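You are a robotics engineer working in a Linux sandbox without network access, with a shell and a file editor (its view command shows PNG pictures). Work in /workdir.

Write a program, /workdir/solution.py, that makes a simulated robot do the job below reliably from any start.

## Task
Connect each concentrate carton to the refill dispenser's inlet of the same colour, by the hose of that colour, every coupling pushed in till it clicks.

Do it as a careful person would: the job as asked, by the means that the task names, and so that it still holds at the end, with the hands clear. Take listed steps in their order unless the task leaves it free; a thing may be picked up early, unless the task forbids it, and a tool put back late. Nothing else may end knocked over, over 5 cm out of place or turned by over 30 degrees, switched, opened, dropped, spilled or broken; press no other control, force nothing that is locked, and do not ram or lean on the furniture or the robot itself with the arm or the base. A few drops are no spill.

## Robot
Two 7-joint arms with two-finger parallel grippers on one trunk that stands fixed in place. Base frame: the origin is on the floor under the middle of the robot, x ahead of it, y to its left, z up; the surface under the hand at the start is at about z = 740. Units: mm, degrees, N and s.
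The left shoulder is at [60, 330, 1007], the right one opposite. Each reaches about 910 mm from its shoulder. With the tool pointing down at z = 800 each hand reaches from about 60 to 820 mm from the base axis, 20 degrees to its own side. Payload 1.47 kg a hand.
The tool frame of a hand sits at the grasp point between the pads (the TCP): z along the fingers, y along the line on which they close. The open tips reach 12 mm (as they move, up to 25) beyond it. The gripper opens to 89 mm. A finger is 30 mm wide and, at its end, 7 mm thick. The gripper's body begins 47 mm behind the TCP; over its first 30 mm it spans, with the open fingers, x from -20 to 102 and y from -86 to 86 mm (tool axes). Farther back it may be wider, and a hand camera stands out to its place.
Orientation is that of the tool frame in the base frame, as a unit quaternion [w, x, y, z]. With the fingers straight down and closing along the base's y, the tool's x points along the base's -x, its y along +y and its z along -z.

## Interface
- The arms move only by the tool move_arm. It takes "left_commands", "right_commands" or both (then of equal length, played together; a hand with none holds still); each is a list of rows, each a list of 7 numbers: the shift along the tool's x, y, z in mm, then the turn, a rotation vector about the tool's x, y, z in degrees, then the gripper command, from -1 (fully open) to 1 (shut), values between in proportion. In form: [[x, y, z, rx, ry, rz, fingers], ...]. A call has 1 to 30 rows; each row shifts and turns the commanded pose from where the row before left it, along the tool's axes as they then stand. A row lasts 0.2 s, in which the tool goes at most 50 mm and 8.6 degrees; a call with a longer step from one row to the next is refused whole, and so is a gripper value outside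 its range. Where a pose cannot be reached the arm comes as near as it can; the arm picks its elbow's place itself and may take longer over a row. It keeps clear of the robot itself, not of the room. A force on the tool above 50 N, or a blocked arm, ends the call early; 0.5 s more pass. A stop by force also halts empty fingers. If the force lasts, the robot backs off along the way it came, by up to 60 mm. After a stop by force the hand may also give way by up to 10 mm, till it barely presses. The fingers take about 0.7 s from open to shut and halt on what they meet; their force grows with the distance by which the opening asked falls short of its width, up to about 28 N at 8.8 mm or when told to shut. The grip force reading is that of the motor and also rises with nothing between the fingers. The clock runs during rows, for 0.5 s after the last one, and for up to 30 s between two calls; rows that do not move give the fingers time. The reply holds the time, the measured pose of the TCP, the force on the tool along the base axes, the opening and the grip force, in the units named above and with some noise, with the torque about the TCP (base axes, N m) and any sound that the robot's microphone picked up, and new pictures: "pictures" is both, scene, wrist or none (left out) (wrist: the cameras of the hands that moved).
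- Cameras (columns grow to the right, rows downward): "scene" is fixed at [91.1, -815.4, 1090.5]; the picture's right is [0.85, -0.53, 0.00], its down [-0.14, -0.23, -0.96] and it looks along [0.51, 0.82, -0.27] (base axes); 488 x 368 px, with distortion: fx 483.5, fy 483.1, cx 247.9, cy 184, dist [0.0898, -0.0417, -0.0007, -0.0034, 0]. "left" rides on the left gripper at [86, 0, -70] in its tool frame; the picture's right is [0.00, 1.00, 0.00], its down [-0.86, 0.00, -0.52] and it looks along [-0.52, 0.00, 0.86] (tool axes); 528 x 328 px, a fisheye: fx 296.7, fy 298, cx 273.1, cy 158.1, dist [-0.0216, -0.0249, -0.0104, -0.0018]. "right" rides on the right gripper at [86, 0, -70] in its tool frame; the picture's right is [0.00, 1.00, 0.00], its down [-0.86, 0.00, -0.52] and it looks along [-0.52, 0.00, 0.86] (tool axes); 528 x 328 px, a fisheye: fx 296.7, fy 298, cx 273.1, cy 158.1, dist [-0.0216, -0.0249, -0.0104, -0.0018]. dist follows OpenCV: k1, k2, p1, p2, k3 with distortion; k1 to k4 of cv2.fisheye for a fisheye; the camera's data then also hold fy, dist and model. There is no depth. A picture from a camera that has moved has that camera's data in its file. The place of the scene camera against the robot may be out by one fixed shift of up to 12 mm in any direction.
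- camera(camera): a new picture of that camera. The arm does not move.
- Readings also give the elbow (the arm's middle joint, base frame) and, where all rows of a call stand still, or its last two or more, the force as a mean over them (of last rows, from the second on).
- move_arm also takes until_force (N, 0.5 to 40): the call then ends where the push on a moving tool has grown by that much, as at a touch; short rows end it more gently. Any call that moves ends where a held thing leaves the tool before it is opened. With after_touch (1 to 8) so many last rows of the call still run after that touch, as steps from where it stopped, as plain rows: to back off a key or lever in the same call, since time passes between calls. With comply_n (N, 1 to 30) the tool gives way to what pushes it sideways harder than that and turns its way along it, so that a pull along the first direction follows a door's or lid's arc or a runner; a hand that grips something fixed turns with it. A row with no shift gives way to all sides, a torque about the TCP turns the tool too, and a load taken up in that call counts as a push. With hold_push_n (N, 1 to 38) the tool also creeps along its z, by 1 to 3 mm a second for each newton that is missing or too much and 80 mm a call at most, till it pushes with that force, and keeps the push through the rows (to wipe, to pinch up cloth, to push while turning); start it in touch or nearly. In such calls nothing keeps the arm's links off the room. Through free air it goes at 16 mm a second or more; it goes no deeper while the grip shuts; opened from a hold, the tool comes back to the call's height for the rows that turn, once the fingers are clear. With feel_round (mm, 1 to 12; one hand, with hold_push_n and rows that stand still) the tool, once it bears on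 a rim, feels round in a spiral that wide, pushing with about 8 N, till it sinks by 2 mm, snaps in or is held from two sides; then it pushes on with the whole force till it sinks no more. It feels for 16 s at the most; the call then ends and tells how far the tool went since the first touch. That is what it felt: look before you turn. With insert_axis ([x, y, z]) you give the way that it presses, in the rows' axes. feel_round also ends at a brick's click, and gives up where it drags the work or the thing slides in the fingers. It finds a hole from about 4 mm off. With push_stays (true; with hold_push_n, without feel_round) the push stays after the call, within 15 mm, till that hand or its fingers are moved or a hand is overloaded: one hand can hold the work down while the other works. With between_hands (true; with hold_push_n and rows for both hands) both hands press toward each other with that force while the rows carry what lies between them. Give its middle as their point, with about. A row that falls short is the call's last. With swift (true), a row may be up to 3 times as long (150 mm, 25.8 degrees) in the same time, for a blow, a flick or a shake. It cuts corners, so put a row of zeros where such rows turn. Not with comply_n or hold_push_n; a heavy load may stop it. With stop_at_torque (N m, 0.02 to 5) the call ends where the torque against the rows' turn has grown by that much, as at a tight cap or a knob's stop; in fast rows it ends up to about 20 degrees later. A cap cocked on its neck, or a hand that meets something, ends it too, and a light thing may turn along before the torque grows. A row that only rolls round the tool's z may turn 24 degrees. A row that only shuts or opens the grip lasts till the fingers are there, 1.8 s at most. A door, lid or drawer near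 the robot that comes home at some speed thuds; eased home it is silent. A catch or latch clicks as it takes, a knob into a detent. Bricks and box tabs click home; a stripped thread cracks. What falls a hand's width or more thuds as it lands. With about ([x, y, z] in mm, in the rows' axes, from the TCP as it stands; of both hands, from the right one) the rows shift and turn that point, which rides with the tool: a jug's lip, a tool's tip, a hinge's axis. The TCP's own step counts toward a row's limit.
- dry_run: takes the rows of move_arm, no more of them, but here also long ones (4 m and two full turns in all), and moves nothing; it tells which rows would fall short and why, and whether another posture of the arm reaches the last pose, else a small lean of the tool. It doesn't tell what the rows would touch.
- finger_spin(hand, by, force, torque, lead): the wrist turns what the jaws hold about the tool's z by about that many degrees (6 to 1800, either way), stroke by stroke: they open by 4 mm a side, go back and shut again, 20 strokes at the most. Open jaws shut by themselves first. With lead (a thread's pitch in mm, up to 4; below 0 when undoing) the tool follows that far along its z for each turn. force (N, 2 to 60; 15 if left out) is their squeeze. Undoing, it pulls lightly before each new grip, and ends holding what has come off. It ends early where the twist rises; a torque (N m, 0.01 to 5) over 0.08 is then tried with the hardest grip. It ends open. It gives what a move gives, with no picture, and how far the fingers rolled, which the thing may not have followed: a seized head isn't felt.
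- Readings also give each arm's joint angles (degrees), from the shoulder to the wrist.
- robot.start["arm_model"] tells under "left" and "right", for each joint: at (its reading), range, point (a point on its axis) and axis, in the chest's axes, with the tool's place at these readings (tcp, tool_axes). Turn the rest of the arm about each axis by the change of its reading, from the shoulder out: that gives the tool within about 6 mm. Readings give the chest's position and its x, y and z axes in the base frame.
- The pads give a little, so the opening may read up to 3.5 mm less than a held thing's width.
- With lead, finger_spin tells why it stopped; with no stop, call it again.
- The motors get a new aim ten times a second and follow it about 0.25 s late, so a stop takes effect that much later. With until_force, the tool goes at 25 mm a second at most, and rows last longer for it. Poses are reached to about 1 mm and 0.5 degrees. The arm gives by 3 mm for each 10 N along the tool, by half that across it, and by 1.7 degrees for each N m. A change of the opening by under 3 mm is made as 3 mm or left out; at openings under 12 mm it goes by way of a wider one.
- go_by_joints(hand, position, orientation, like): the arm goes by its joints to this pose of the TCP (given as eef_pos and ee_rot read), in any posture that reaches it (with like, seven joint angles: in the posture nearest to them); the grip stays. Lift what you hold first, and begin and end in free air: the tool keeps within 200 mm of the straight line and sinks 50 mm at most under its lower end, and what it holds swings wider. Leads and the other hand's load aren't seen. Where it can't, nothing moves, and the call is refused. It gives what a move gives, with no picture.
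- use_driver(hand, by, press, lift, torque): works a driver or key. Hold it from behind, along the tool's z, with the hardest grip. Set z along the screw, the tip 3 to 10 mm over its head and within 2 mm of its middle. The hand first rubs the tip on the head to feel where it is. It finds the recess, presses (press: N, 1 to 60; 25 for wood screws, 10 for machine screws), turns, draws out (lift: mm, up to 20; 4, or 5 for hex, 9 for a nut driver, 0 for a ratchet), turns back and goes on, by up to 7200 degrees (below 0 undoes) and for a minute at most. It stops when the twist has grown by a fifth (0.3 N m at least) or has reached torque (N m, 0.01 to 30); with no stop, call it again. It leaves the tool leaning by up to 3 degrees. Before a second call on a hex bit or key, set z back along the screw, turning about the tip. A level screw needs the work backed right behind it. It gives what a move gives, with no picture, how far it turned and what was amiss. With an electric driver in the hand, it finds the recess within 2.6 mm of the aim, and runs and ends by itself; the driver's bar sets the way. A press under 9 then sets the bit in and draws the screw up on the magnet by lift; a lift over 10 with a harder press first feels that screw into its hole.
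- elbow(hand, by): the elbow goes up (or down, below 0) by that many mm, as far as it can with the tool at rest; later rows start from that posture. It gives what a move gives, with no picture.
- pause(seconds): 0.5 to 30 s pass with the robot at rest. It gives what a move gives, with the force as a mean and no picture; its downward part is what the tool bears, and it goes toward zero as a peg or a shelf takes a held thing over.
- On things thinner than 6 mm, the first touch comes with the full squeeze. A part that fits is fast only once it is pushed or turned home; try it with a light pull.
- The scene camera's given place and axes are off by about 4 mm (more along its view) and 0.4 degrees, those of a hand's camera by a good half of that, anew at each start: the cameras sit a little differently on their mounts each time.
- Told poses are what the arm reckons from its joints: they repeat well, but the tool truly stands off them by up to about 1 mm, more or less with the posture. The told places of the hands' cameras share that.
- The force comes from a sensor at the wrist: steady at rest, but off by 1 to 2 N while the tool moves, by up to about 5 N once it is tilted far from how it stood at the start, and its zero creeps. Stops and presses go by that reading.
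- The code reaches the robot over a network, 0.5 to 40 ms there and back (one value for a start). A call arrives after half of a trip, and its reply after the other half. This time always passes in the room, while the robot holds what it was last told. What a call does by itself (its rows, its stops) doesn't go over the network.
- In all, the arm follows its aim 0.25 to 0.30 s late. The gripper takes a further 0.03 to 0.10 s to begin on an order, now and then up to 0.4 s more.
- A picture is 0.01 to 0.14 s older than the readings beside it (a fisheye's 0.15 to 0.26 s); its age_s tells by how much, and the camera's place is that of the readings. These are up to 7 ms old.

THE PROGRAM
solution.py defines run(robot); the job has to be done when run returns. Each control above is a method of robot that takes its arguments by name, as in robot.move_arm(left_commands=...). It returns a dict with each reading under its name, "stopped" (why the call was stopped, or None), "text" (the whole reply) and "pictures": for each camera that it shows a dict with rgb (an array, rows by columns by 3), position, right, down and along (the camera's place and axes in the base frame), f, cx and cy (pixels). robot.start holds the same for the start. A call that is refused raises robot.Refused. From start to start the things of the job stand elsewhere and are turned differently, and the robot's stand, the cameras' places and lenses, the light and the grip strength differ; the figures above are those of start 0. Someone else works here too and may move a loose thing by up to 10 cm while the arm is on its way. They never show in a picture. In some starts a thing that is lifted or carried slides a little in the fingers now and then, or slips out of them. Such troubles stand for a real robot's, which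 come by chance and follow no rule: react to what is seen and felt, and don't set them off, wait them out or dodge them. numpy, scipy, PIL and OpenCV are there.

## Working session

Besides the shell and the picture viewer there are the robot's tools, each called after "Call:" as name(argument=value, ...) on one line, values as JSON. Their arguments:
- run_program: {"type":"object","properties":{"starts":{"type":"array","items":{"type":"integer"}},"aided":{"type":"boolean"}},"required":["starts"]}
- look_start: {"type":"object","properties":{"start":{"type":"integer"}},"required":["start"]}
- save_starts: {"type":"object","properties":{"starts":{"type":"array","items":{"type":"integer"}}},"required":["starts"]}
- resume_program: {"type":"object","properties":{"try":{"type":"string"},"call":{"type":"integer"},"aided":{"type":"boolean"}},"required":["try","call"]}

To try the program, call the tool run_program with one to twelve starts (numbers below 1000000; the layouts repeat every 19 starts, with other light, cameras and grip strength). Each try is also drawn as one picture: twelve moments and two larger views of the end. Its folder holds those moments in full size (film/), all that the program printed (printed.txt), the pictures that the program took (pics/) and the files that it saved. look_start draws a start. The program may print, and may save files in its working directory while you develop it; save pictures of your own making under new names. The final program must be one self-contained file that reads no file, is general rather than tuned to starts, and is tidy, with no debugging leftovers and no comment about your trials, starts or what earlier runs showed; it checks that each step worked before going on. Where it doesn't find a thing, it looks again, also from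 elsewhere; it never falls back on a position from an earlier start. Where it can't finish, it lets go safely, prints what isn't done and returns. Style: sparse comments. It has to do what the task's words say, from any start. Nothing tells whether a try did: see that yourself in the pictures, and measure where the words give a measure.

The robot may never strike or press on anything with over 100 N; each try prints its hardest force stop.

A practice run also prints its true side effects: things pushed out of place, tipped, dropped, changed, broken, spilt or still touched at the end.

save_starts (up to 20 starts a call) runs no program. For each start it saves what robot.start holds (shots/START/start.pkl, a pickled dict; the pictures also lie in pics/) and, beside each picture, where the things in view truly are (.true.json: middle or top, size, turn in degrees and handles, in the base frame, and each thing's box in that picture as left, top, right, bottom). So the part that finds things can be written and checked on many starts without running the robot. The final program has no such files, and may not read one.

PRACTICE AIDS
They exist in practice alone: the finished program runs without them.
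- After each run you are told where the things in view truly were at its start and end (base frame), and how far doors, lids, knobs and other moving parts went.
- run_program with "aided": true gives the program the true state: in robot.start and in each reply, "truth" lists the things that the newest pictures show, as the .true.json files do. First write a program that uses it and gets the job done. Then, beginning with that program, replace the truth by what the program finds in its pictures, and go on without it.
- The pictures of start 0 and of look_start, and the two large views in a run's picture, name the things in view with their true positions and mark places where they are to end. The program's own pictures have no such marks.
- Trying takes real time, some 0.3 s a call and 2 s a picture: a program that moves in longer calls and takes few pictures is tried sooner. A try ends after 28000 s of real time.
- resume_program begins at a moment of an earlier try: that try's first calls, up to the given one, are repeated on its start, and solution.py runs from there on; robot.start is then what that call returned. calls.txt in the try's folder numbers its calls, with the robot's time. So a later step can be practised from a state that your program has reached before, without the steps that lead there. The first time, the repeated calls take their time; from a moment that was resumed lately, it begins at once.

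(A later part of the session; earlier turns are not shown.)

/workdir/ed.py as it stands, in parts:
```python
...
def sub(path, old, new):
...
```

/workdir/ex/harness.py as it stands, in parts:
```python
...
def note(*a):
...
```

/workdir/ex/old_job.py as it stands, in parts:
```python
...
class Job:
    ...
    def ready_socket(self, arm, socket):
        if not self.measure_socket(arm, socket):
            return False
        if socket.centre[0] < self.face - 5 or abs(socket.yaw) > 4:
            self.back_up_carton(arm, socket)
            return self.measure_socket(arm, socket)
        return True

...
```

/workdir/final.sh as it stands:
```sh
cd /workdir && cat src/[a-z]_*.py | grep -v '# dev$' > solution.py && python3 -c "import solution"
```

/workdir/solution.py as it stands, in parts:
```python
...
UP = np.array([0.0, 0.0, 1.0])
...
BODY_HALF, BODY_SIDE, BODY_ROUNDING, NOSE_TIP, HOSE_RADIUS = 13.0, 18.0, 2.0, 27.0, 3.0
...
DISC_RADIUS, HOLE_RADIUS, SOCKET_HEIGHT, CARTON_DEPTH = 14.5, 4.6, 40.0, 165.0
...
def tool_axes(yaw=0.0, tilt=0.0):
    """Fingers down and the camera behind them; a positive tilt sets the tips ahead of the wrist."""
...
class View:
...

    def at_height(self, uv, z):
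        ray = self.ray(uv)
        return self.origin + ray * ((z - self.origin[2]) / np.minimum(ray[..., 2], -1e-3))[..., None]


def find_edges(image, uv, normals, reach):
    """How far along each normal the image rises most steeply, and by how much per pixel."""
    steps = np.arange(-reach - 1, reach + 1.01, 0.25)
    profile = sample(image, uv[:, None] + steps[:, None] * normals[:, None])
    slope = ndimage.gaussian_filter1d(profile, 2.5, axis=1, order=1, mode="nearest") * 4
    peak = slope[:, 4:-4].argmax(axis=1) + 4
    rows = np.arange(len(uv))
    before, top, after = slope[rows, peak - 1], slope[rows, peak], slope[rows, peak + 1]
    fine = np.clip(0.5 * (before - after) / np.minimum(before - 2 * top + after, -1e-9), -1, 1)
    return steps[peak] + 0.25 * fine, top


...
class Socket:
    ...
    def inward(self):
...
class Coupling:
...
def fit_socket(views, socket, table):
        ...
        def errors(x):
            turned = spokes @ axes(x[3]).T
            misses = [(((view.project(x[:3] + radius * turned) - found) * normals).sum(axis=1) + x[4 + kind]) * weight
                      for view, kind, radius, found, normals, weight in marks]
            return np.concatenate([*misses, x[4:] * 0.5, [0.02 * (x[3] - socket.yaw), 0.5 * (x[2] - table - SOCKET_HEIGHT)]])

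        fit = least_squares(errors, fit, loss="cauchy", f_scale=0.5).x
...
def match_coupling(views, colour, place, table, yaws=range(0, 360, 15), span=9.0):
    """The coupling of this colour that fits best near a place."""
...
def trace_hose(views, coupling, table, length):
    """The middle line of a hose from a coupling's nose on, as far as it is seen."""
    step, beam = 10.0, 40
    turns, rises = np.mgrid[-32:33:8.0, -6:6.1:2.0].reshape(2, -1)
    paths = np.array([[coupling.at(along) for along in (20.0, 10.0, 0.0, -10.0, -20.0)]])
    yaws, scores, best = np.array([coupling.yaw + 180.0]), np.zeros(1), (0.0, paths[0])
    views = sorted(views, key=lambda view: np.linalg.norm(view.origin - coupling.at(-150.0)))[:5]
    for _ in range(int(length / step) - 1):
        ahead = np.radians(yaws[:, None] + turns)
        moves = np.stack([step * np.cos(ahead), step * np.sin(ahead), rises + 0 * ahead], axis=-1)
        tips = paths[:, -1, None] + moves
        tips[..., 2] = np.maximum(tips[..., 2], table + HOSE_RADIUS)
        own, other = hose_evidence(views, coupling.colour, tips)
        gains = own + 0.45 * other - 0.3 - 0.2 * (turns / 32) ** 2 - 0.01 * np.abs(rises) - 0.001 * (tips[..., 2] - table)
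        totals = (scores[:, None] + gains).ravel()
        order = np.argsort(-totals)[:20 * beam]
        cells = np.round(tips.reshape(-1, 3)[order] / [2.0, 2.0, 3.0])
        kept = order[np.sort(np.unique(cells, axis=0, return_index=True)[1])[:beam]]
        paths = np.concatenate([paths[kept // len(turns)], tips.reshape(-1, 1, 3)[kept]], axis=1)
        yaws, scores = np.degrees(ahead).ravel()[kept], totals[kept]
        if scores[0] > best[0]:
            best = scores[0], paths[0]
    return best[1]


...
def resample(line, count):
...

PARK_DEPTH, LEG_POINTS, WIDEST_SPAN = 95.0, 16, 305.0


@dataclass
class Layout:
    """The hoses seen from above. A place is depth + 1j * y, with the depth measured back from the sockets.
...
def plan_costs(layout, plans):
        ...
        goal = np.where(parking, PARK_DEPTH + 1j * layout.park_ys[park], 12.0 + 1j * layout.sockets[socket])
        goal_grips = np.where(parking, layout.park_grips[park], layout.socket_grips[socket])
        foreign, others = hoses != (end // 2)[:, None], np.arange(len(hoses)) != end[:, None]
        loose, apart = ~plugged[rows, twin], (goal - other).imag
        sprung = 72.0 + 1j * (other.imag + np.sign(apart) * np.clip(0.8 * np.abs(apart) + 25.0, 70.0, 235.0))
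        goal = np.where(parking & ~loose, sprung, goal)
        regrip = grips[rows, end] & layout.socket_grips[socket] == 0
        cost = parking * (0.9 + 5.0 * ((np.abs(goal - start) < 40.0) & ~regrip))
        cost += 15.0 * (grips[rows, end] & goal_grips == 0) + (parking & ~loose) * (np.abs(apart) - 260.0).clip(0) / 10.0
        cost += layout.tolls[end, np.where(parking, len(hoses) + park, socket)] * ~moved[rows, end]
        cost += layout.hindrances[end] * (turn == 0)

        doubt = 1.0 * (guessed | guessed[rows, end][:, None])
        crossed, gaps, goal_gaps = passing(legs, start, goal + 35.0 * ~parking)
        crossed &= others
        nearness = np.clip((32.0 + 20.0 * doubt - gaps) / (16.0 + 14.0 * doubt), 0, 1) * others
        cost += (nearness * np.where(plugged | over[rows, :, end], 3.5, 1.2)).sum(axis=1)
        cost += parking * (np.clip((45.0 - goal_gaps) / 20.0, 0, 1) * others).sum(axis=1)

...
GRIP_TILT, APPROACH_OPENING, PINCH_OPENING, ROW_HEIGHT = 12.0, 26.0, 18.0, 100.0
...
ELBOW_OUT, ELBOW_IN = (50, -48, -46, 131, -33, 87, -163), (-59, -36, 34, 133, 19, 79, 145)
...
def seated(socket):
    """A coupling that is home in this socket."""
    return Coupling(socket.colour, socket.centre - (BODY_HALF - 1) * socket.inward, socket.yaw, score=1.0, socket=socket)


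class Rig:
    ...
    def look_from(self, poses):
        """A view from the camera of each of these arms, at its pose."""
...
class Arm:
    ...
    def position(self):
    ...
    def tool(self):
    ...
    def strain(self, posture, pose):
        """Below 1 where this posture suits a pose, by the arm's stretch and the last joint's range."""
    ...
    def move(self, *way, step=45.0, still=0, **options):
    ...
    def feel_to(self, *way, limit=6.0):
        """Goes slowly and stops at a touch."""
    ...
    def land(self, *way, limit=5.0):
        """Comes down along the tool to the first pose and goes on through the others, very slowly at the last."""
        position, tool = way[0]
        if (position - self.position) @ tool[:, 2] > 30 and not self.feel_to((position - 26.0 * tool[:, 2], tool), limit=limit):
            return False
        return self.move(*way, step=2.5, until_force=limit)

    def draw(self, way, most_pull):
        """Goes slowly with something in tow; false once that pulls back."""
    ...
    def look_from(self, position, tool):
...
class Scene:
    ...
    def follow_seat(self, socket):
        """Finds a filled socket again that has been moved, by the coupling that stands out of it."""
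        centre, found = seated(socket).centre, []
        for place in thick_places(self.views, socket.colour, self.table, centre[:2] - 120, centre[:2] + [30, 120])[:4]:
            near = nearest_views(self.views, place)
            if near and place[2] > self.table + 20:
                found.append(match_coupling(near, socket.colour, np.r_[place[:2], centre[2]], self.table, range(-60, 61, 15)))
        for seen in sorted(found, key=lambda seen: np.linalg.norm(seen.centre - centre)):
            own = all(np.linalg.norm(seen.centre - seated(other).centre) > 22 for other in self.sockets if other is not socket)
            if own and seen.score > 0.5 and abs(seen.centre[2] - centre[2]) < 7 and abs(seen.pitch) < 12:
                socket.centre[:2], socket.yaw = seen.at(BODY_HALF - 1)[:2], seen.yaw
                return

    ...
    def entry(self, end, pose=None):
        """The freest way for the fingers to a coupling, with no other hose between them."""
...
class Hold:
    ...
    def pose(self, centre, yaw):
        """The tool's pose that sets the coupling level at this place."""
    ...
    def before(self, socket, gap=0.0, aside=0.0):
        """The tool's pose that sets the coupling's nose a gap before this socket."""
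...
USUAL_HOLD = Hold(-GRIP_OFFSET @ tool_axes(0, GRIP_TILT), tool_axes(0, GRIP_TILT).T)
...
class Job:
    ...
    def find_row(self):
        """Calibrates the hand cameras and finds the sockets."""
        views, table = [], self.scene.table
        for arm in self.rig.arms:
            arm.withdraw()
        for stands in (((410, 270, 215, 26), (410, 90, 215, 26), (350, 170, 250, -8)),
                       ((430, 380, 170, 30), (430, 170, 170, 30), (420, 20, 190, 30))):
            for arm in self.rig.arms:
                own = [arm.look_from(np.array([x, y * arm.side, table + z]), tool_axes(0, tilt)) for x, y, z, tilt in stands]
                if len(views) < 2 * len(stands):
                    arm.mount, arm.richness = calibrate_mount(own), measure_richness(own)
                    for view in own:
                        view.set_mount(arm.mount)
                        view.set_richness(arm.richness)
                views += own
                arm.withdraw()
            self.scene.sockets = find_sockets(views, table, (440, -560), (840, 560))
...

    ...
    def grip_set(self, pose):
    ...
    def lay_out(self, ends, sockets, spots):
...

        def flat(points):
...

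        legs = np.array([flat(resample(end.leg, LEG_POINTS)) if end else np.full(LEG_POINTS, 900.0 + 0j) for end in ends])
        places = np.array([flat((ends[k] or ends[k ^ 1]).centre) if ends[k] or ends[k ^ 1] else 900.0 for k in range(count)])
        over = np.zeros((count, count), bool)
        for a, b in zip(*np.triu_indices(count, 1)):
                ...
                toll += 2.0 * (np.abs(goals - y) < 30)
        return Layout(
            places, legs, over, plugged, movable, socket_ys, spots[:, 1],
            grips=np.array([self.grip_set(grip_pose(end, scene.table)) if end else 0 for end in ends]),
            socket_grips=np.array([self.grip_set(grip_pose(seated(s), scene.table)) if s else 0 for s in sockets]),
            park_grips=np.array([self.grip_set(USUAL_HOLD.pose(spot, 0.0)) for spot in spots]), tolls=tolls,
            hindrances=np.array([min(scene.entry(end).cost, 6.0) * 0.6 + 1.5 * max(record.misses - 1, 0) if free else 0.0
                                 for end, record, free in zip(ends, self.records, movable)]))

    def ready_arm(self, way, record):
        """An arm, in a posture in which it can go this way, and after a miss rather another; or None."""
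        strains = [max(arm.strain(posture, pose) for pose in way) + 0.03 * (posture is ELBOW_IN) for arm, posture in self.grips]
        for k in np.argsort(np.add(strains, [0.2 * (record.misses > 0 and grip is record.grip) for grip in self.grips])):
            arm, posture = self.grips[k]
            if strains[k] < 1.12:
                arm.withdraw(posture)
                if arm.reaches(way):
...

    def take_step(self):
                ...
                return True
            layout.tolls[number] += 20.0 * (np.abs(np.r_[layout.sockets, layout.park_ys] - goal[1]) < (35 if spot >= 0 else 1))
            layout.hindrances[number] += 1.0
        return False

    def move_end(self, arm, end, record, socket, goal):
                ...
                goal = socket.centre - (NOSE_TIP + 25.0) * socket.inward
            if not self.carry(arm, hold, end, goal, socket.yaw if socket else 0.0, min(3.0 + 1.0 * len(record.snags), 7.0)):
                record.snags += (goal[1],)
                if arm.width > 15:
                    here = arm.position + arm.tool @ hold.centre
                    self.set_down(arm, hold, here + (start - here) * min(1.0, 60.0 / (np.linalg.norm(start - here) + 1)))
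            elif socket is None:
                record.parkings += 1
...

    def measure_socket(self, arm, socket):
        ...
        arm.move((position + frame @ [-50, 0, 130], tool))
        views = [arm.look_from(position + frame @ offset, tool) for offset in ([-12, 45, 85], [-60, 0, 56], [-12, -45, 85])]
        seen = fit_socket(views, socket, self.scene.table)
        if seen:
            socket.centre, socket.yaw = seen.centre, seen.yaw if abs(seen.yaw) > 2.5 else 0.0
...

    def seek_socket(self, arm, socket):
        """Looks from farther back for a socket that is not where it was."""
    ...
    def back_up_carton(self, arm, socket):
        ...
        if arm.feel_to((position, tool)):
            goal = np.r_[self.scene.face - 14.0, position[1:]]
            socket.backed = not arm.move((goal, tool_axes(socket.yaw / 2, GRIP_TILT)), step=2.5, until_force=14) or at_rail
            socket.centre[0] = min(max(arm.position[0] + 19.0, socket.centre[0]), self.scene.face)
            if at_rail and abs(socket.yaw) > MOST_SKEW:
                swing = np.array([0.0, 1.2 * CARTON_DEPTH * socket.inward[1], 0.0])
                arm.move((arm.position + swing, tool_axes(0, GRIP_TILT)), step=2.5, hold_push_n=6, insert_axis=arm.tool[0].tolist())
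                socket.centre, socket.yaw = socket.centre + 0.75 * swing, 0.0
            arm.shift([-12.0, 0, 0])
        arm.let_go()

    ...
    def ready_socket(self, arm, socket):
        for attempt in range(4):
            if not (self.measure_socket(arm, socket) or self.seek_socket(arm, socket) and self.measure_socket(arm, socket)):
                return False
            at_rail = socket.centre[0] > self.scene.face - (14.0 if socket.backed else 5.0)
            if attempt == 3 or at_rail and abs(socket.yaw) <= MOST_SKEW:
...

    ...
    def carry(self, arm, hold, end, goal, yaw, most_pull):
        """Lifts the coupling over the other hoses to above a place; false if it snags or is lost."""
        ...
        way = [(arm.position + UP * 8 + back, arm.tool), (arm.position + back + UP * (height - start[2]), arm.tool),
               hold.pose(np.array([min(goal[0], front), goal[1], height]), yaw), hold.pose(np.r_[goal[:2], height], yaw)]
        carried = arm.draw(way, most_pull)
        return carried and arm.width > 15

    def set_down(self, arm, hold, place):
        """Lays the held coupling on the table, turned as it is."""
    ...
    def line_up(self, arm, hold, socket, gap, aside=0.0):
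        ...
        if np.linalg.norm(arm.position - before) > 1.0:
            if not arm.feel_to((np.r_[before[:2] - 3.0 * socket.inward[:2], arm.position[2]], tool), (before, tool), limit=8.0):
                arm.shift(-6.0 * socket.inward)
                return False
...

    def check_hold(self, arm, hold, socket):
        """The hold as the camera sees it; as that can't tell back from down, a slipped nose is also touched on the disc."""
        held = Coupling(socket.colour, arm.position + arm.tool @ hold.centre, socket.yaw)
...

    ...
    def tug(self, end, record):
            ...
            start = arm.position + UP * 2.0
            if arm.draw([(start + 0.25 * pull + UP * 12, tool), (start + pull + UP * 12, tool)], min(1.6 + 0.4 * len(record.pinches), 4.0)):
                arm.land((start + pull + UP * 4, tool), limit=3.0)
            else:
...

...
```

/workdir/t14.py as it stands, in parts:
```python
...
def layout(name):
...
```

```bash
cd /workdir && cp -r src src_before_tidy && cp solution.py solution_before_tidy.py && cat ed.py && cat > e12.py <<'EOF'
from ed import *
sub(A, '''

    def at_height(self, uv, z):
        ray = self.ray(uv)
        return self.origin + ray * ((z - self.origin[2]) / np.minimum(ray[..., 2], -1e-3))[..., None]
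''', '''
''')
sub(B, '''            return np.concatenate([*misses, x[4:] * 0.5, [0.02 * (x[3] - socket.yaw), 0.5 * (x[2] - table - SOCKET_HEIGHT)]])
''', '''            priors = [0.02 * (x[3] - socket.yaw), 0.5 * (x[2] - table - SOCKET_HEIGHT)]
            return np.concatenate([*misses, x[4:] * 0.5, priors])
''')
sub(B, '''        gains = own + 0.45 * other - 0.3 - 0.2 * (turns / 32) ** 2 - 0.01 * np.abs(rises) - 0.001 * (tips[..., 2] - table)
''', '''        gains = own + 0.45 * other - 0.3 - 0.2 * (turns / 32) ** 2
        gains -= 0.01 * np.abs(rises) + 0.001 * (tips[..., 2] - table)
''')
sub(C, '''        cost += 15.0 * (grips[rows, end] & goal_grips == 0) + (parking & ~loose) * (np.abs(apart) - 260.0).clip(0) / 10.0
''', '''        cost += 15.0 * (grips[rows, end] & goal_grips == 0)
        cost += (parking & ~loose) * (np.abs(apart) - 260.0).clip(0) / 10.0
''')
sub(D, '''    return Coupling(socket.colour, socket.centre - (BODY_HALF - 1) * socket.inward, socket.yaw, score=1.0, socket=socket)
''', '''    centre = socket.centre - (BODY_HALF - 1) * socket.inward
    return Coupling(socket.colour, centre, socket.yaw, score=1.0, socket=socket)
''')
sub(D, '''        if (position - self.position) @ tool[:, 2] > 30 and not self.feel_to((position - 26.0 * tool[:, 2], tool), limit=limit):
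''', '''        far = (position - self.position) @ tool[:, 2] > 30
        if far and not self.feel_to((position - 26.0 * tool[:, 2], tool), limit=limit):
''')
sub(E, '''                found.append(match_coupling(near, socket.colour, np.r_[place[:2], centre[2]], self.table, range(-60, 61, 15)))
''', '''                level = np.r_[place[:2], centre[2]]
                found.append(match_coupling(near, socket.colour, level, self.table, range(-60, 61, 15)))
''')
sub(E, '''            own = all(np.linalg.norm(seen.centre - seated(other).centre) > 22 for other in self.sockets if other is not socket)
''', '''            own = all(np.linalg.norm(seen.centre - seated(other).centre) > 22
                      for other in self.sockets if other is not socket)
''')
sub(F, '''                own = [arm.look_from(np.array([x, y * arm.side, table + z]), tool_axes(0, tilt)) for x, y, z, tilt in stands]
''', '''                own = [arm.look_from(np.array([x, y * arm.side, table + z]), tool_axes(0, tilt))
                       for x, y, z, tilt in stands]
''')
sub(F, '''        legs = np.array([flat(resample(end.leg, LEG_POINTS)) if end else np.full(LEG_POINTS, 900.0 + 0j) for end in ends])
        places = np.array([flat((ends[k] or ends[k ^ 1]).centre) if ends[k] or ends[k ^ 1] else 900.0 for k in range(count)])
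''', '''        legs = np.array([flat(resample(end.leg, LEG_POINTS)) if end else np.full(LEG_POINTS, FAR_OFF) for end in ends])
        stand_ins = [ends[k] or ends[k ^ 1] for k in range(count)]
        places = np.array([flat(end.centre) if end else FAR_OFF for end in stand_ins])
''')
sub(C, '''PARK_DEPTH, LEG_POINTS, WIDEST_SPAN = 95.0, 16, 305.0
''', '''PARK_DEPTH, LEG_POINTS, WIDEST_SPAN = 95.0, 16, 305.0
FAR_OFF = 900.0 + 0j  # the place given to a hose that is not seen
''')
sub(F, '''        return Layout(
            places,''', '''        hindrances = [min(scene.entry(end).cost, 6.0) * 0.6 + 1.5 * max(record.misses - 1, 0) if free else 0.0
                      for end, record, free in zip(ends, self.records, movable)]
        return Layout(
            places,''')
sub(F, '''            park_grips=np.array([self.grip_set(USUAL_HOLD.pose(spot, 0.0)) for spot in spots]), tolls=tolls,
            hindrances=np.array([min(scene.entry(end).cost, 6.0) * 0.6 + 1.5 * max(record.misses - 1, 0) if free else 0.0
                                 for end, record, free in zip(ends, self.records, movable)]))
''', '''            park_grips=np.array([self.grip_set(USUAL_HOLD.pose(spot, 0.0)) for spot in spots]),
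            tolls=tolls, hindrances=np.array(hindrances))
''')
sub(F, '''        strains = [max(arm.strain(posture, pose) for pose in way) + 0.03 * (posture is ELBOW_IN) for arm, posture in self.grips]
        for k in np.argsort(np.add(strains, [0.2 * (record.misses > 0 and grip is record.grip) for grip in self.grips])):
''', '''        strains = [max(arm.strain(posture, pose) for pose in way) + 0.03 * (posture is ELBOW_IN)
                   for arm, posture in self.grips]
        doubts = [0.2 * (record.misses > 0 and grip is record.grip) for grip in self.grips]
        for k in np.argsort(np.add(strains, doubts)):
''')
sub(F, '''            layout.tolls[number] += 20.0 * (np.abs(np.r_[layout.sockets, layout.park_ys] - goal[1]) < (35 if spot >= 0 else 1))
''', '''            gaps = np.abs(np.r_[layout.sockets, layout.park_ys] - goal[1])
            layout.tolls[number] += 20.0 * (gaps < (35 if spot >= 0 else 1))
''')
sub(F, '''            if not self.carry(arm, hold, end, goal, socket.yaw if socket else 0.0, min(3.0 + 1.0 * len(record.snags), 7.0)):
''', '''            most_pull = min(3.0 + len(record.snags), 7.0)
            if not self.carry(arm, hold, end, goal, socket.yaw if socket else 0.0, most_pull):
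''')
sub(F, '''                    self.set_down(arm, hold, here + (start - here) * min(1.0, 60.0 / (np.linalg.norm(start - here) + 1)))
''', '''                    share = min(1.0, 60.0 / (np.linalg.norm(start - here) + 1))
                    self.set_down(arm, hold, here + share * (start - here))
''')
sub(F, '''        views = [arm.look_from(position + frame @ offset, tool) for offset in ([-12, 45, 85], [-60, 0, 56], [-12, -45, 85])]
''', '''        views = [arm.look_from(position + frame @ offset, tool)
                 for offset in ([-12, 45, 85], [-60, 0, 56], [-12, -45, 85])]
''')
sub(F, '''            goal = np.r_[self.scene.face - 14.0, position[1:]]
            socket.backed = not arm.move((goal, tool_axes(socket.yaw / 2, GRIP_TILT)), step=2.5, until_force=14) or at_rail
''', '''            goal = np.r_[self.scene.face - 14.0, position[1:]], tool_axes(socket.yaw / 2, GRIP_TILT)
            socket.backed = not arm.move(goal, step=2.5, until_force=14) or at_rail
''')
sub(F, '''                arm.move((arm.position + swing, tool_axes(0, GRIP_TILT)), step=2.5, hold_push_n=6, insert_axis=arm.tool[0].tolist())
''', '''                arm.move((arm.position + swing, tool_axes(0, GRIP_TILT)), step=2.5,
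                         hold_push_n=6, insert_axis=arm.tool[0].tolist())
''')
sub(F, '''            if not (self.measure_socket(arm, socket) or self.seek_socket(arm, socket) and self.measure_socket(arm, socket)):
                return False
''', '''            if not self.measure_socket(arm, socket):
                if not (self.seek_socket(arm, socket) and self.measure_socket(arm, socket)):
                    return False
''')
sub(F, '''               hold.pose(np.array([min(goal[0], front), goal[1], height]), yaw), hold.pose(np.r_[goal[:2], height], yaw)]
        carried = arm.draw(way, most_pull)
        note("   carried", arm.load)  # dev
        return carried and arm.width > 15
''', '''               hold.pose(np.r_[min(goal[0], front), goal[1], height], yaw), hold.pose(np.r_[goal[:2], height], yaw)]
        return arm.draw(way, most_pull) and arm.width > 15
''')
sub(F, '''            if not arm.feel_to((np.r_[before[:2] - 3.0 * socket.inward[:2], arm.position[2]], tool), (before, tool), limit=8.0):
''', '''            above = np.r_[before[:2] - 3.0 * socket.inward[:2], arm.position[2]]
            if not arm.feel_to((above, tool), (before, tool), limit=8.0):
''')
sub(F, '''"""The hold as the camera sees it; as that can't tell back from down, a slipped nose is also touched on the disc."""''',
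       '''"""The hold as the camera sees it; that can't tell back from down, so a slipped nose also touches the disc."""''')
sub(F, '''            if arm.draw([(start + 0.25 * pull + UP * 12, tool), (start + pull + UP * 12, tool)], min(1.6 + 0.4 * len(record.pinches), 4.0)):
''', '''            way = [(start + share * pull + UP * 12, tool) for share in (0.25, 1.0)]
            if arm.draw(way, min(1.6 + 0.4 * len(record.pinches), 4.0)):
''')
EOF
grep -n "at_height\|\.ray(" src/*.py; python3 e12.py; sh final.sh; grep -n -E '^.{121,}$' solution.py; grep -n "\.ray(\|def ray" solution.py
```

```text
A, B, C, D, E, F = ('/workdir/src/%s.py' % n for n in ('a_core', 'b_vision', 'c_plan', 'd_motion', 'e_scene', 'f_job'))
def sub(path, old, new):
    s = open(path).read(); assert s.count(old) == 1, (path, s.count(old), old); open(path, 'w').write(s.replace(old, new))
src/a_core.py:151:    def at_height(self, uv, z):
src/a_core.py:152:        ray = self.ray(uv)
143:    def ray(self, uv):
```

```bash
cd /workdir && cat > e13.py <<'EOF'
from ed import *
s = open(A).read()
a = s.index("\n    def ray(self, uv):")
b = s.index("\n\ndef find_edges")
open(A, "w").write(s[:a] + s[b:])
EOF
python3 e13.py && sh final.sh && sed -n 132,150p solution.py && python3 - <<'EOF'
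import ast, re, collections
src = open('/workdir/solution.py').read()
tree = ast.parse(src)
names = set()
for n in ast.walk(tree):
    if isinstance(n, (ast.FunctionDef, ast.ClassDef)): names.add(n.name)
    if isinstance(n, ast.Name) and isinstance(n.ctx, ast.Store): names.add(n.id)
    if isinstance(n, ast.Attribute) and isinstance(n.ctx, ast.Store): names.add(n.attr)
    if isinstance(n, ast.arg): names.add(n.arg)
loads = collections.Counter()
for n in ast.walk(tree):
    if isinstance(n, ast.Name) and isinstance(n.ctx, ast.Load): loads[n.id] += 1
    if isinstance(n, ast.Attribute) and isinstance(n.ctx, ast.Load): loads[n.attr] += 1
print("never loaded:", sorted(x for x in names if not loads[x]))
import builtins, symtable
mod = {}
exec(compile(src, 'solution', 'exec'), mod)
def walk(t):
    for s in t.get_symbols():
        if s.is_global() and s.is_referenced() and s.get_name() not in mod and not hasattr(builtins, s.get_name()):
            print("undefined", t.get_name(), s.get_name())
    for c in t.get_children(): walk(c)
walk(symtable.symtable(src, 'solution', 'exec'))
print(len(src.splitlines()), "lines")
EOF
grep -n "#" solution.py; grep -n "open(\|print(" solution.py; md5sum solution.py
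```

```text
    def project(self, points):
        q = (np.asarray(points, float) - self.origin) @ self.axes.T
        radius = np.hypot(q[..., 0], q[..., 1]) + 1e-9
        angle = np.arctan2(radius, q[..., 2])
        bent = angle * self._bend(np.minimum(angle, 1.15))
        return q[..., :2] * (bent / radius)[..., None] * self.focal + self.centre

    def scale(self, point):
        """Pixels for each millimetre at a point."""
        return self.focal[0] / np.linalg.norm(point - self.origin)


def find_edges(image, uv, normals, reach):
    """How far along each normal the image rises most steeply, and by how much per pixel."""
    steps = np.arange(-reach - 1, reach + 1.01, 0.25)
    profile = sample(image, uv[:, None] + steps[:, None] * normals[:, None])
    slope = ndimage.gaussian_filter1d(profile, 2.5, axis=1, order=1, mode="nearest") * 4
    peak = slope[:, 4:-4].argmax(axis=1) + 4
    rows = np.arange(len(uv))
never loaded: ['_', '__init__']
undefined top x
undefined top y
undefined top side
undefined top z
1623 lines
11:# Direction in the plane of log(R/G) and log(B/G): hue, its spread (degrees), and the usual strength.
21:# A coupling, along its axis from the middle of its square body (mm).
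23:EDGE_PITCH = 2.0  # degrees by which the rounded edges make a level coupling look nose-up
24:HOSE_LENGTH = 520.0  # between the middles of its couplings
28:# Outline of a wide-open finger in the tool frame, as the hand's camera sees it: ends of four edges.
104:        # Glare adds white, so a bright pixel needs less colour to count.
210:    yaw: float = 0.0  # of the way in
568:FAR_OFF = 900.0 + 0j  # the place given to a hose that is not seen
578:    legs: np.ndarray  # from each end's nose to the middle of its hose
579:    over: np.ndarray  # over[a, b]: leg a lies on leg b
582:    sockets: np.ndarray  # y; a plugged end has its own socket's
584:    grips: np.ndarray  # bit sets of the arms and postures that serve each end,
585:    socket_grips: np.ndarray  # each socket,
586:    park_grips: np.ndarray  # and each parking place
587:    tolls: np.ndarray  # extra costs for an end's first move to each socket, then to each parking place
588:    hindrances: np.ndarray  # extra costs for taking an end before all others
726:GRIP_OFFSET = np.array([-12.0, 0.0, 20.6])  # the TCP in the frame of the coupling it holds
727:# Outermost points of a nearly shut hand in the tool frame: fingertips, knuckles, palm, camera, front box.
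731:# The last joint's dead zone lies about straight ahead, so each posture serves one side of it.
1129:MISS_PUSH, HOME_PUSH, MOST_PUSH = 13.0, 24.0, 42.0  # the hardest push outside the hole, after the click, and before it
1605:                print(f"A move was given up: {trouble}")
1615:                print(f"Not done: {count} of the {colour} hose's two couplings not clicked in.")
1617:            print("Done: every coupling has clicked in.")
48a77b9abfbde8ac57649fe29e596d0d  solution.py
```

Call:
run_program(starts=[190,191,192,193,194])

```text
start 190: the program ran to its end; ended at 1512 s after 808 calls; force stops 0; side effects: none; picture: runs/028_start190/film.png
truly, at the start (base frame, mm): purple hose middle [404.0, 88.0, 744.0]; purple hose coupling middle [537.0, 135.0, 749.0], turned -88.0 degrees; purple hose coupling middle [542.0, 55.0, 749.0], turned -87.0 degrees; blue hose middle [334.0, 189.0, 745.0]; blue hose coupling middle [481.0, 180.0, 749.0], turned -110.0 degrees; blue hose coupling middle [424.0, 69.0, 750.0], turned -128.0 degrees; pink hose middle [435.0, -50.0, 744.0]; pink hose coupling middle [574.0, -26.0, 749.0], turned -97.0 degrees; pink hose coupling middle [564.0, -105.0, 749.0], turned -97.0 degrees; green hose middle [387.0, -344.0, 744.0]; green hose coupling middle [526.0, -368.0, 749.0], turned -84.0 degrees; green hose coupling middle [517.0, -289.0, 749.0], turned -84.0 degrees; yellow hose middle [455.0, -221.0, 744.0]; yellow hose coupling middle [594.0, -245.0, 749.0], turned -83.0 degrees; yellow hose coupling middle [585.0, -165.0, 749.0], turned -83.0 degrees; whitener carton middle [733.0, -265.0, 790.0], turned -90.0 degrees
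truly, at the end (base frame, mm): purple hose middle [523.0, 85.0, 765.0]; purple hose coupling middle [639.0, 235.0, 780.0], turned -89.0 degrees; purple hose coupling middle [639.0, -65.0, 780.0], turned -90.0 degrees; blue hose middle [521.0, 2.0, 764.0]; blue hose coupling middle [639.0, 146.0, 780.0], turned -90.0 degrees; blue hose coupling middle [639.0, -144.0, 780.0], turned -92.0 degrees; pink hose middle [506.0, 10.0, 757.0]; pink hose coupling middle [639.0, 56.0, 780.0], turned -89.0 degrees; pink hose coupling middle [639.0, -25.0, 780.0], turned -90.0 degrees; green hose middle [507.0, -186.0, 760.0]; green hose coupling middle [639.0, -265.0, 780.0], turned -90.0 degrees; green hose coupling middle [639.0, -105.0, 780.0], turned -90.0 degrees; yellow hose middle [508.0, -265.0, 760.0]; yellow hose coupling middle [640.0, -355.0, 780.0], turned -90.0 degrees; yellow hose coupling middle [639.0, -185.0, 780.0], turned -90.0 degrees; sweeper wheel middle [640.0, 582.0, 770.0], turned -90.0 degrees
Done: every coupling has clicked in.

start 191: the program ran to its end; ended at 2058 s after 1112 calls; force stops 0; side effects: none; picture: runs/028_start191/film.png
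truly, at the start (base frame, mm): purple hose middle [363.0, 212.0, 744.0]; purple hose coupling middle [504.0, 219.0, 749.0], turned -103.0 degrees; purple hose coupling middle [485.0, 142.0, 749.0], turned -104.0 degrees; blue hose middle [313.0, 250.0, 746.0]; blue hose coupling middle [392.0, 370.0, 749.0], turned -47.0 degrees; blue hose coupling middle [421.0, 326.0, 750.0], turned -38.0 degrees; pink hose middle [342.0, 3.0, 746.0]; pink hose coupling middle [457.0, 94.0, 749.0], turned -67.0 degrees; pink hose coupling middle [475.0, 19.0, 749.0], turned -63.0 degrees; green hose middle [315.0, -149.0, 744.0]; green hose coupling middle [389.0, -256.0, 749.0], turned -123.0 degrees; green hose coupling middle [454.0, -208.0, 749.0], turned -126.0 degrees; yellow hose middle [306.0, -102.0, 748.0]; yellow hose coupling middle [435.0, -82.0, 750.0], turned -66.0 degrees; yellow hose coupling middle [436.0, -52.0, 750.0], turned -82.0 degrees; whitener carton middle [633.0, -165.0, 790.0], turned -90.0 degrees
truly, at the end (base frame, mm): purple hose middle [423.0, 185.0, 764.0]; purple hose coupling middle [538.0, 339.0, 780.0], turned -86.0 degrees; purple hose coupling middle [539.0, 36.0, 781.0], turned -91.0 degrees; blue hose middle [421.0, 104.0, 766.0]; blue hose coupling middle [539.0, 245.0, 780.0], turned -90.0 degrees; blue hose coupling middle [539.0, -44.0, 780.0], turned -91.0 degrees; pink hose middle [465.0, 33.0, 771.0]; pink hose coupling middle [539.0, 155.0, 780.0], turned -90.0 degrees; pink hose coupling middle [539.0, 75.0, 779.0], turned -89.0 degrees; green hose middle [407.0, -84.0, 758.0]; green hose coupling middle [539.0, -165.0, 780.0], turned -91.0 degrees; green hose coupling middle [539.0, -5.0, 779.0], turned -90.0 degrees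; yellow hose middle [415.0, -155.0, 757.0]; yellow hose coupling middle [536.0, -283.0, 780.0], turned -97.0 degrees; yellow hose coupling middle [539.0, -84.0, 780.0], turned -92.0 degrees; bleach carton middle [632.0, 344.0, 790.0], turned -88.0 degrees
Done: every coupling has clicked in.

start 192: the program ran to its end; ended at 1395 s after 715 calls; force stops 0; side effects: none; picture: runs/028_start192/film.png
truly, at the start (base frame, mm): purple hose middle [365.0, 107.0, 744.0]; purple hose coupling middle [487.0, 178.0, 749.0], turned -76.0 degrees; purple hose coupling middle [506.0, 100.0, 749.0], turned -76.0 degrees; blue hose middle [404.0, 249.0, 744.0]; blue hose coupling middle [519.0, 331.0, 749.0], turned -71.0 degrees; blue hose coupling middle [545.0, 256.0, 749.0], turned -71.0 degrees; pink hose middle [404.0, -27.0, 744.0]; pink hose coupling middle [544.0, 11.0, 749.0], turned -89.0 degrees; pink hose coupling middle [534.0, -64.0, 749.0], turned -89.0 degrees; green hose middle [336.0, -207.0, 745.0]; green hose coupling middle [472.0, -238.0, 749.0], turned -87.0 degrees; green hose coupling middle [472.0, -165.0, 749.0], turned -88.0 degrees; yellow hose middle [358.0, -183.0, 744.0]; yellow hose coupling middle [506.0, -175.0, 749.0], turned -73.0 degrees; yellow hose coupling middle [468.0, -117.0, 749.0], turned -81.0 degrees; whitener carton middle [683.0, -215.0, 790.0], turned -90.0 degrees
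truly, at the end (base frame, mm): purple hose middle [473.0, 135.0, 759.0]; purple hose coupling middle [589.0, 285.0, 780.0], turned -89.0 degrees; purple hose coupling middle [588.0, -15.0, 780.0], turned -91.0 degrees; blue hose middle [480.0, 58.0, 778.0]; blue hose coupling middle [589.0, -95.0, 780.0], turned -91.0 degrees; blue hose coupling middle [589.0, 195.0, 780.0], turned -89.0 degrees; pink hose middle [456.0, 55.0, 760.0]; pink hose coupling middle [589.0, 106.0, 780.0], turned -90.0 degrees; pink hose coupling middle [589.0, 25.0, 780.0], turned -90.0 degrees; green hose middle [457.0, -132.0, 759.0]; green hose coupling middle [590.0, -215.0, 780.0], turned -90.0 degrees; green hose coupling middle [589.0, -55.0, 780.0], turned -90.0 degrees; yellow hose middle [458.0, -222.0, 760.0]; yellow hose coupling middle [590.0, -305.0, 780.0], turned -90.0 degrees; yellow hose coupling middle [589.0, -135.0, 780.0], turned -90.0 degrees; sweeper wheel middle [590.0, 632.0, 770.0], turned -90.0 degrees
Done: every coupling has clicked in.

start 193: the program ran to its end; ended at 2069 s after 1207 calls; force stops 1, the hardest at 105 N; side effects: none; picture: runs/028_start193/film.png
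truly, at the start (base frame, mm): purple hose middle [273.0, 68.0, 744.0]; purple hose coupling middle [403.0, 124.0, 749.0], turned -83.0 degrees; purple hose coupling middle [413.0, 45.0, 749.0], turned -83.0 degrees; blue hose middle [316.0, 304.0, 744.0]; blue hose coupling middle [436.0, 379.0, 749.0], turned -75.0 degrees; blue hose coupling middle [457.0, 301.0, 749.0], turned -75.0 degrees; pink hose middle [356.0, 57.0, 745.0]; pink hose coupling middle [494.0, 97.0, 749.0], turned -96.0 degrees; pink hose coupling middle [486.0, 17.0, 749.0], turned -96.0 degrees; green hose middle [329.0, -209.0, 744.0]; green hose coupling middle [441.0, -288.0, 749.0], turned -109.0 degrees; green hose coupling middle [475.0, -215.0, 749.0], turned -106.0 degrees; yellow hose middle [354.0, -78.0, 744.0]; yellow hose coupling middle [493.0, -115.0, 749.0], turned -89.0 degrees; yellow hose coupling middle [486.0, -35.0, 749.0], turned -88.0 degrees; whitener carton middle [632.0, -165.0, 790.0], turned -90.0 degrees
truly, at the end (base frame, mm): purple hose middle [424.0, 185.0, 758.0]; purple hose coupling middle [539.0, 335.0, 780.0], turned -89.0 degrees; purple hose coupling middle [539.0, 36.0, 780.0], turned -92.0 degrees; blue hose middle [420.0, 100.0, 764.0]; blue hose coupling middle [539.0, 244.0, 780.0], turned -88.0 degrees; blue hose coupling middle [539.0, -44.0, 780.0], turned -92.0 degrees; pink hose middle [407.0, 109.0, 759.0]; pink hose coupling middle [539.0, 155.0, 780.0], turned -90.0 degrees; pink hose coupling middle [539.0, 75.0, 780.0], turned -90.0 degrees; green hose middle [406.0, -85.0, 763.0]; green hose coupling middle [539.0, -165.0, 780.0], turned -92.0 degrees; green hose coupling middle [539.0, -5.0, 780.0], turned -89.0 degrees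; yellow hose middle [408.0, -166.0, 760.0]; yellow hose coupling middle [539.0, -255.0, 780.0], turned -90.0 degrees; yellow hose coupling middle [539.0, -85.0, 780.0], turned -90.0 degrees; bleach carton middle [633.0, 335.0, 790.0], turned -90.0 degrees
Done: every coupling has clicked in.

start 194: the program ran to its end; ended at 1685 s after 857 calls; force stops 0; side effects: none; picture: runs/028_start194/film.png
truly, at the start (base frame, mm): purple hose middle [460.0, -19.0, 745.0]; purple hose coupling middle [545.0, 95.0, 749.0], turned -51.0 degrees; purple hose coupling middle [585.0, 37.0, 749.0], turned -50.0 degrees; blue hose middle [414.0, 295.0, 744.0]; blue hose coupling middle [550.0, 258.0, 749.0], turned -122.0 degrees; blue hose coupling middle [508.0, 190.0, 749.0], turned -122.0 degrees; pink hose middle [438.0, -92.0, 745.0]; pink hose coupling middle [557.0, -132.0, 750.0], turned -123.0 degrees; pink hose coupling middle [569.0, -101.0, 749.0], turned -82.0 degrees; green hose middle [409.0, -280.0, 745.0]; green hose coupling middle [517.0, -382.0, 749.0], turned -120.0 degrees; green hose coupling middle [539.0, -306.0, 749.0], turned -124.0 degrees; yellow hose middle [406.0, -251.0, 751.0]; yellow hose coupling middle [541.0, -265.0, 750.0], turned 79.0 degrees; yellow hose coupling middle [529.0, -224.0, 749.0], turned 112.0 degrees
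truly, at the end (base frame, mm): purple hose middle [523.0, 85.0, 766.0]; purple hose coupling middle [639.0, 235.0, 780.0], turned -89.0 degrees; purple hose coupling middle [639.0, -64.0, 780.0], turned -92.0 degrees; blue hose middle [521.0, 3.0, 764.0]; blue hose coupling middle [639.0, 145.0, 780.0], turned -89.0 degrees; blue hose coupling middle [639.0, -144.0, 780.0], turned -92.0 degrees; pink hose middle [516.0, 22.0, 761.0]; pink hose coupling middle [639.0, -24.0, 780.0], turned -91.0 degrees; pink hose coupling middle [639.0, 56.0, 780.0], turned -90.0 degrees; green hose middle [507.0, -187.0, 761.0]; green hose coupling middle [639.0, -265.0, 779.0], turned -90.0 degrees; green hose coupling middle [639.0, -105.0, 780.0], turned -89.0 degrees; yellow hose middle [537.0, -204.0, 769.0]; yellow hose coupling middle [637.0, -343.0, 780.0], turned 84.0 degrees; yellow hose coupling middle [639.0, -184.0, 780.0], turned 88.0 degrees; sweeper wheel middle [640.0, 582.0, 770.0], turned -90.0 degrees
Done: every coupling has clicked in.
```

```bash
cd /workdir && ls runs/028_start193 && head -5 runs/028_start193/calls.txt | cut -c1-400 && grep -n -i "force\b.*stop\|stopped\|blocked" runs/028_start193/calls.txt | cut -c1-300 | head -40; ls runs/028_start193/pics | wc -l; cat dev.py | head -120
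```

```text
calls.txt
film
film.png
pics
printed.txt
solution.py
1 1.9 s move_arm
2 3.7 s move_arm
3 6.0 s move_arm
4 8.6 s move_arm
5 11.2 s move_arm
612
import pickle,json,time,sys,glob
exec(open('/workdir/src/a_core.py').read());exec(open('/workdir/src/b_vision.py').read())
np.set_printoptions(precision=1,suppress=True,linewidth=200)
def q2R(q): return Rotation.from_quat([*q[1:],q[0]]).as_matrix()
PAL=dict(pink=(255,120,190),purple=(150,40,255),blue=(0,120,255),green=(0,220,0),yellow=(255,230,0))
def load(run,ncal=4,only=None):
    L=pickle.load(open(f'/workdir/runs/{run}/log.pkl','rb'));st=L[0][2];V=[]
    for i,(n,k,r) in enumerate(L):
        if 'left_eef_pos' in r: st=r
        if n=='camera' and k['camera']!='scene':
            h=k['camera']
            if only is not None and i not in only and sum(v.hand==h for v in V)>=ncal: continue
            v=View(r['pictures'][h],np.array(st[h+'_eef_pos']),q2R(st[h+'_ee_rot']),st[h+'_width'],np.zeros(6),np.ones(5));v.hand=h;v.call=i;v.truth=r.get('truth');V.append(v)
    for h in('left','right'):
        W=[v for v in V if v.hand==h]
        if not W: continue
        m=calibrate_mount(W[:ncal]);k=measure_richness(W[:ncal])
        for v in W: v.set_mount(m);v.set_richness(k);v.mount=m;v.rich=k
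    return V,L
def mk(v): return np.clip(sum(v.masks[c][...,None]*np.array(PAL[c]) for c in PAL),0,255).astype(np.uint8)
def draw(v,cs=(),ss=(),S=1,gamma=.7):
    im=np.ascontiguousarray((255*(v.rgb/255)**gamma*(0.6+0.4*v.clear[...,None])).astype(np.uint8));im=cv2.resize(im,None,fx=S,fy=S,interpolation=cv2.INTER_CUBIC)
    def dot(P,col):
        for u in (v.project(P)+.5)*S-.5:
            if np.abs(u).max()<1e4: cv2.circle(im,(int(round(u[0])),int(round(u[1]))),0 if S<2 else 1,col,-1)
    for c in cs:
        rim,_=outline((v.origin-c.centre)@c.axes);dot(c.centre+rim@c.axes.T,(255,0,0));dot(c.at(NOSE_TIP)[None],(0,0,255))
    for s in ss:
        for r in(DISC_RADIUS,HOLE_RADIUS): dot(s.centre+ring(r,20)@axes(s.yaw).T,(255,0,0))
    return im
def save(ims,cols,name='v/a.png'):
    ims=list(ims)
    while len(ims)%cols: ims.append(np.zeros_like(ims[0]))
    cv2.imwrite('/workdir/'+name,np.vstack([np.hstack(ims[i:i+cols]) for i in range(0,len(ims),cols)])[...,::-1])

def survey(name):
    M,g=pickle.load(open(f'/workdir/cache/{name}.pkl','rb'));V=[]
    for h,a,t,i in g:
        v=View(*a,*M[h]);v.hand=h;v.truth=t;v.call=i;V.append(v)
    face=max(v.tcp[0] for v in V)+100;mid=np.mean([v.tcp[1] for v in V])
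    T={}
    for v in V:
        for t in v.truth or []:
            if t['name'].endswith('coupling'):
                if not any(u.colour==t['name'].split()[0] and np.linalg.norm(u.centre-t['centre'])<6 for u in T.values()):
                    T[len(T)]=Coupling(t['name'].split()[0],np.array(t['centre']),wrap(t['yaw']+90))
    return V,face,mid,list(T.values())
def topview(W,face,mid,res=1.6,z=748,depth=330):
    X,Y=np.meshgrid(np.arange(face+15,face-depth,-res),np.arange(mid+410,mid-400,-res),indexing='ij');P=np.stack([X,Y,X*0+z],-1)
    best=np.full(X.shape,1e9);im=np.zeros(X.shape+(3,))
    for v in W:
        uv=v.project(P);d=np.linalg.norm(P-v.origin-[110,0,0],axis=-1)+1e6*(sample(v.clear,uv)<.99)
        m=d<best;im[m]=sample(v.rgb,uv)[m];best=np.minimum(best,d)
    im=np.ascontiguousarray((255*(im/255)**.75).astype(np.uint8))
    return im,lambda p:np.stack([(mid+410-p[...,1])/res,(face+15-p[...,0])/res],-1)
```

View /workdir/runs/028_start193/film.png

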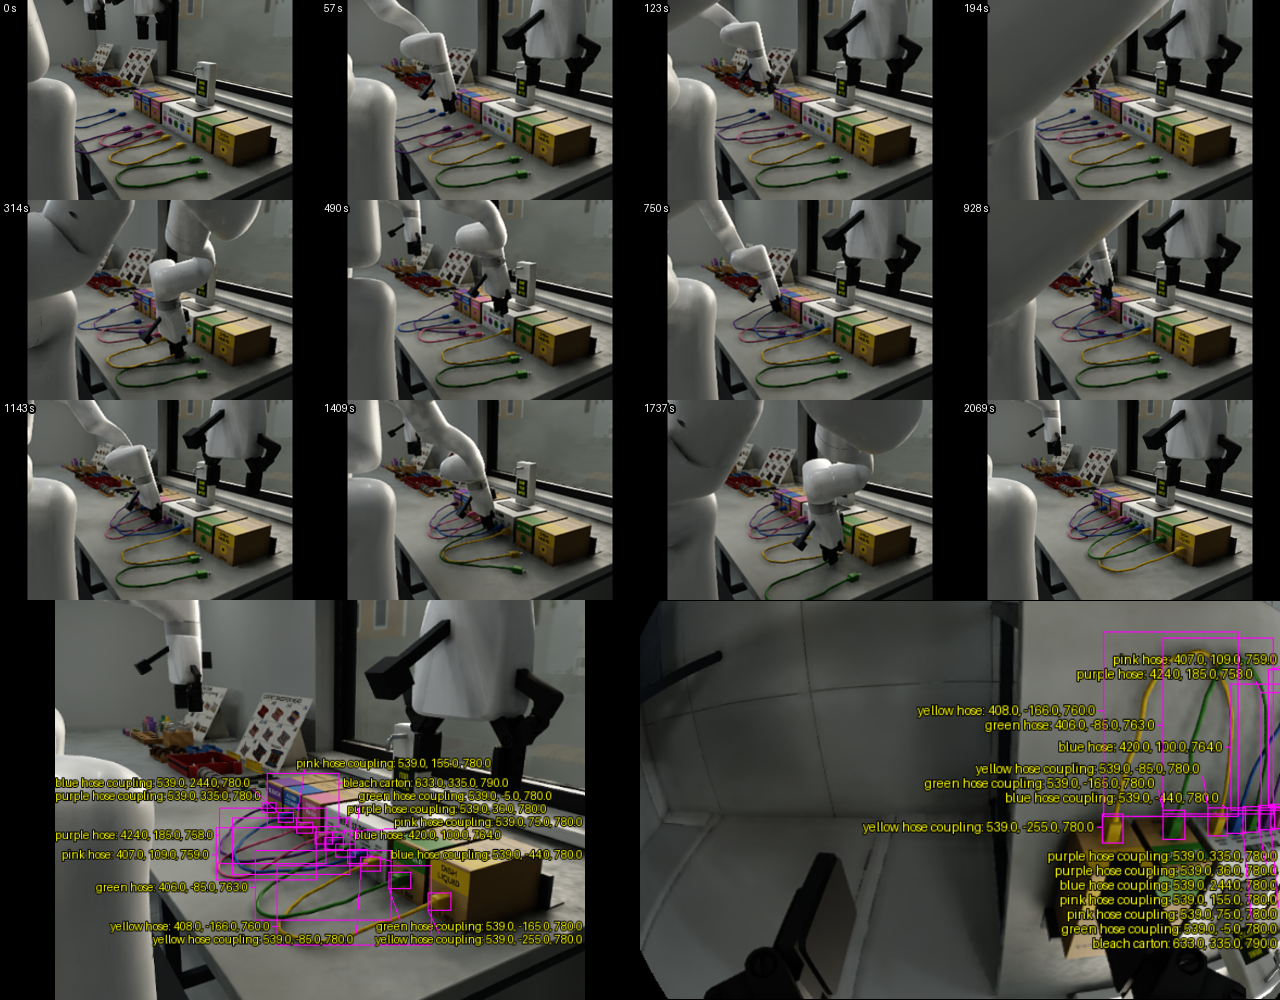

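```bash
cd /workdir && awk '{print $4}' runs/028_start193/calls.txt | sort | uniq -c; awk 'NF>4' runs/028_start193/calls.txt | head; ls runs/028_start193/pics | head -8; cat runs/028_start193/pics/$(ls runs/028_start193/pics | grep json | sed -n 20p); echo; cat build.sh; cat st.sh; ls runs/028_start193/film; cat src/*harness* 2>/dev/null | head -5; ls src
```

```text
     13 camera
     20 dry_run
      4 go_by_joints
   1170 move_arm
000_left.json
000_left.png
000_right.json
000_right.png
000_scene.json
000_scene.png
003_right.json
003_right.png
{"position": [292.4, 61.3, 900.8], "right": [-0.14, 0.9902, 0.0032], "down": [0.7227, 0.1, 0.6839], "along": [0.6769, 0.098, -0.7296], "f": 296.7, "cx": 273.1, "cy": 158.1, "fy": 298.0, "dist": [-0.0216, -0.0249, -0.0104, -0.0018], "model": "fisheye", "age_s": 0.196}
cd /workdir && cat src/[a-z]_*.py ex/harness.py > solution.py && python3 -c "import solution"
for d in runs/$1*; do echo "== $d snaps $(grep -c snap $d/notes.txt) moves $(grep -c '^-- ' $d/notes.txt) tugs $(grep -c '^-- tug' $d/notes.txt)"; cat $d/printed.txt; grep -E "missed|drawn out|back out.*, |no click|felt|FAILED|regrip|swung|shove|seat |probe|width|hooked|tug held|refused" $d/notes.txt | cut -c1-130; done
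00_0s.png
01_57s.png
02_123s.png
03_194s.png
04_314s.png
05_490s.png
06_750s.png
07_928s.png
08_1143s.png
09_1409s.png
10_1737s.png
11_2069s.png
a_core.py
b_vision.py
c_plan.py
d_motion.py
e_scene.py
f_job.py
```

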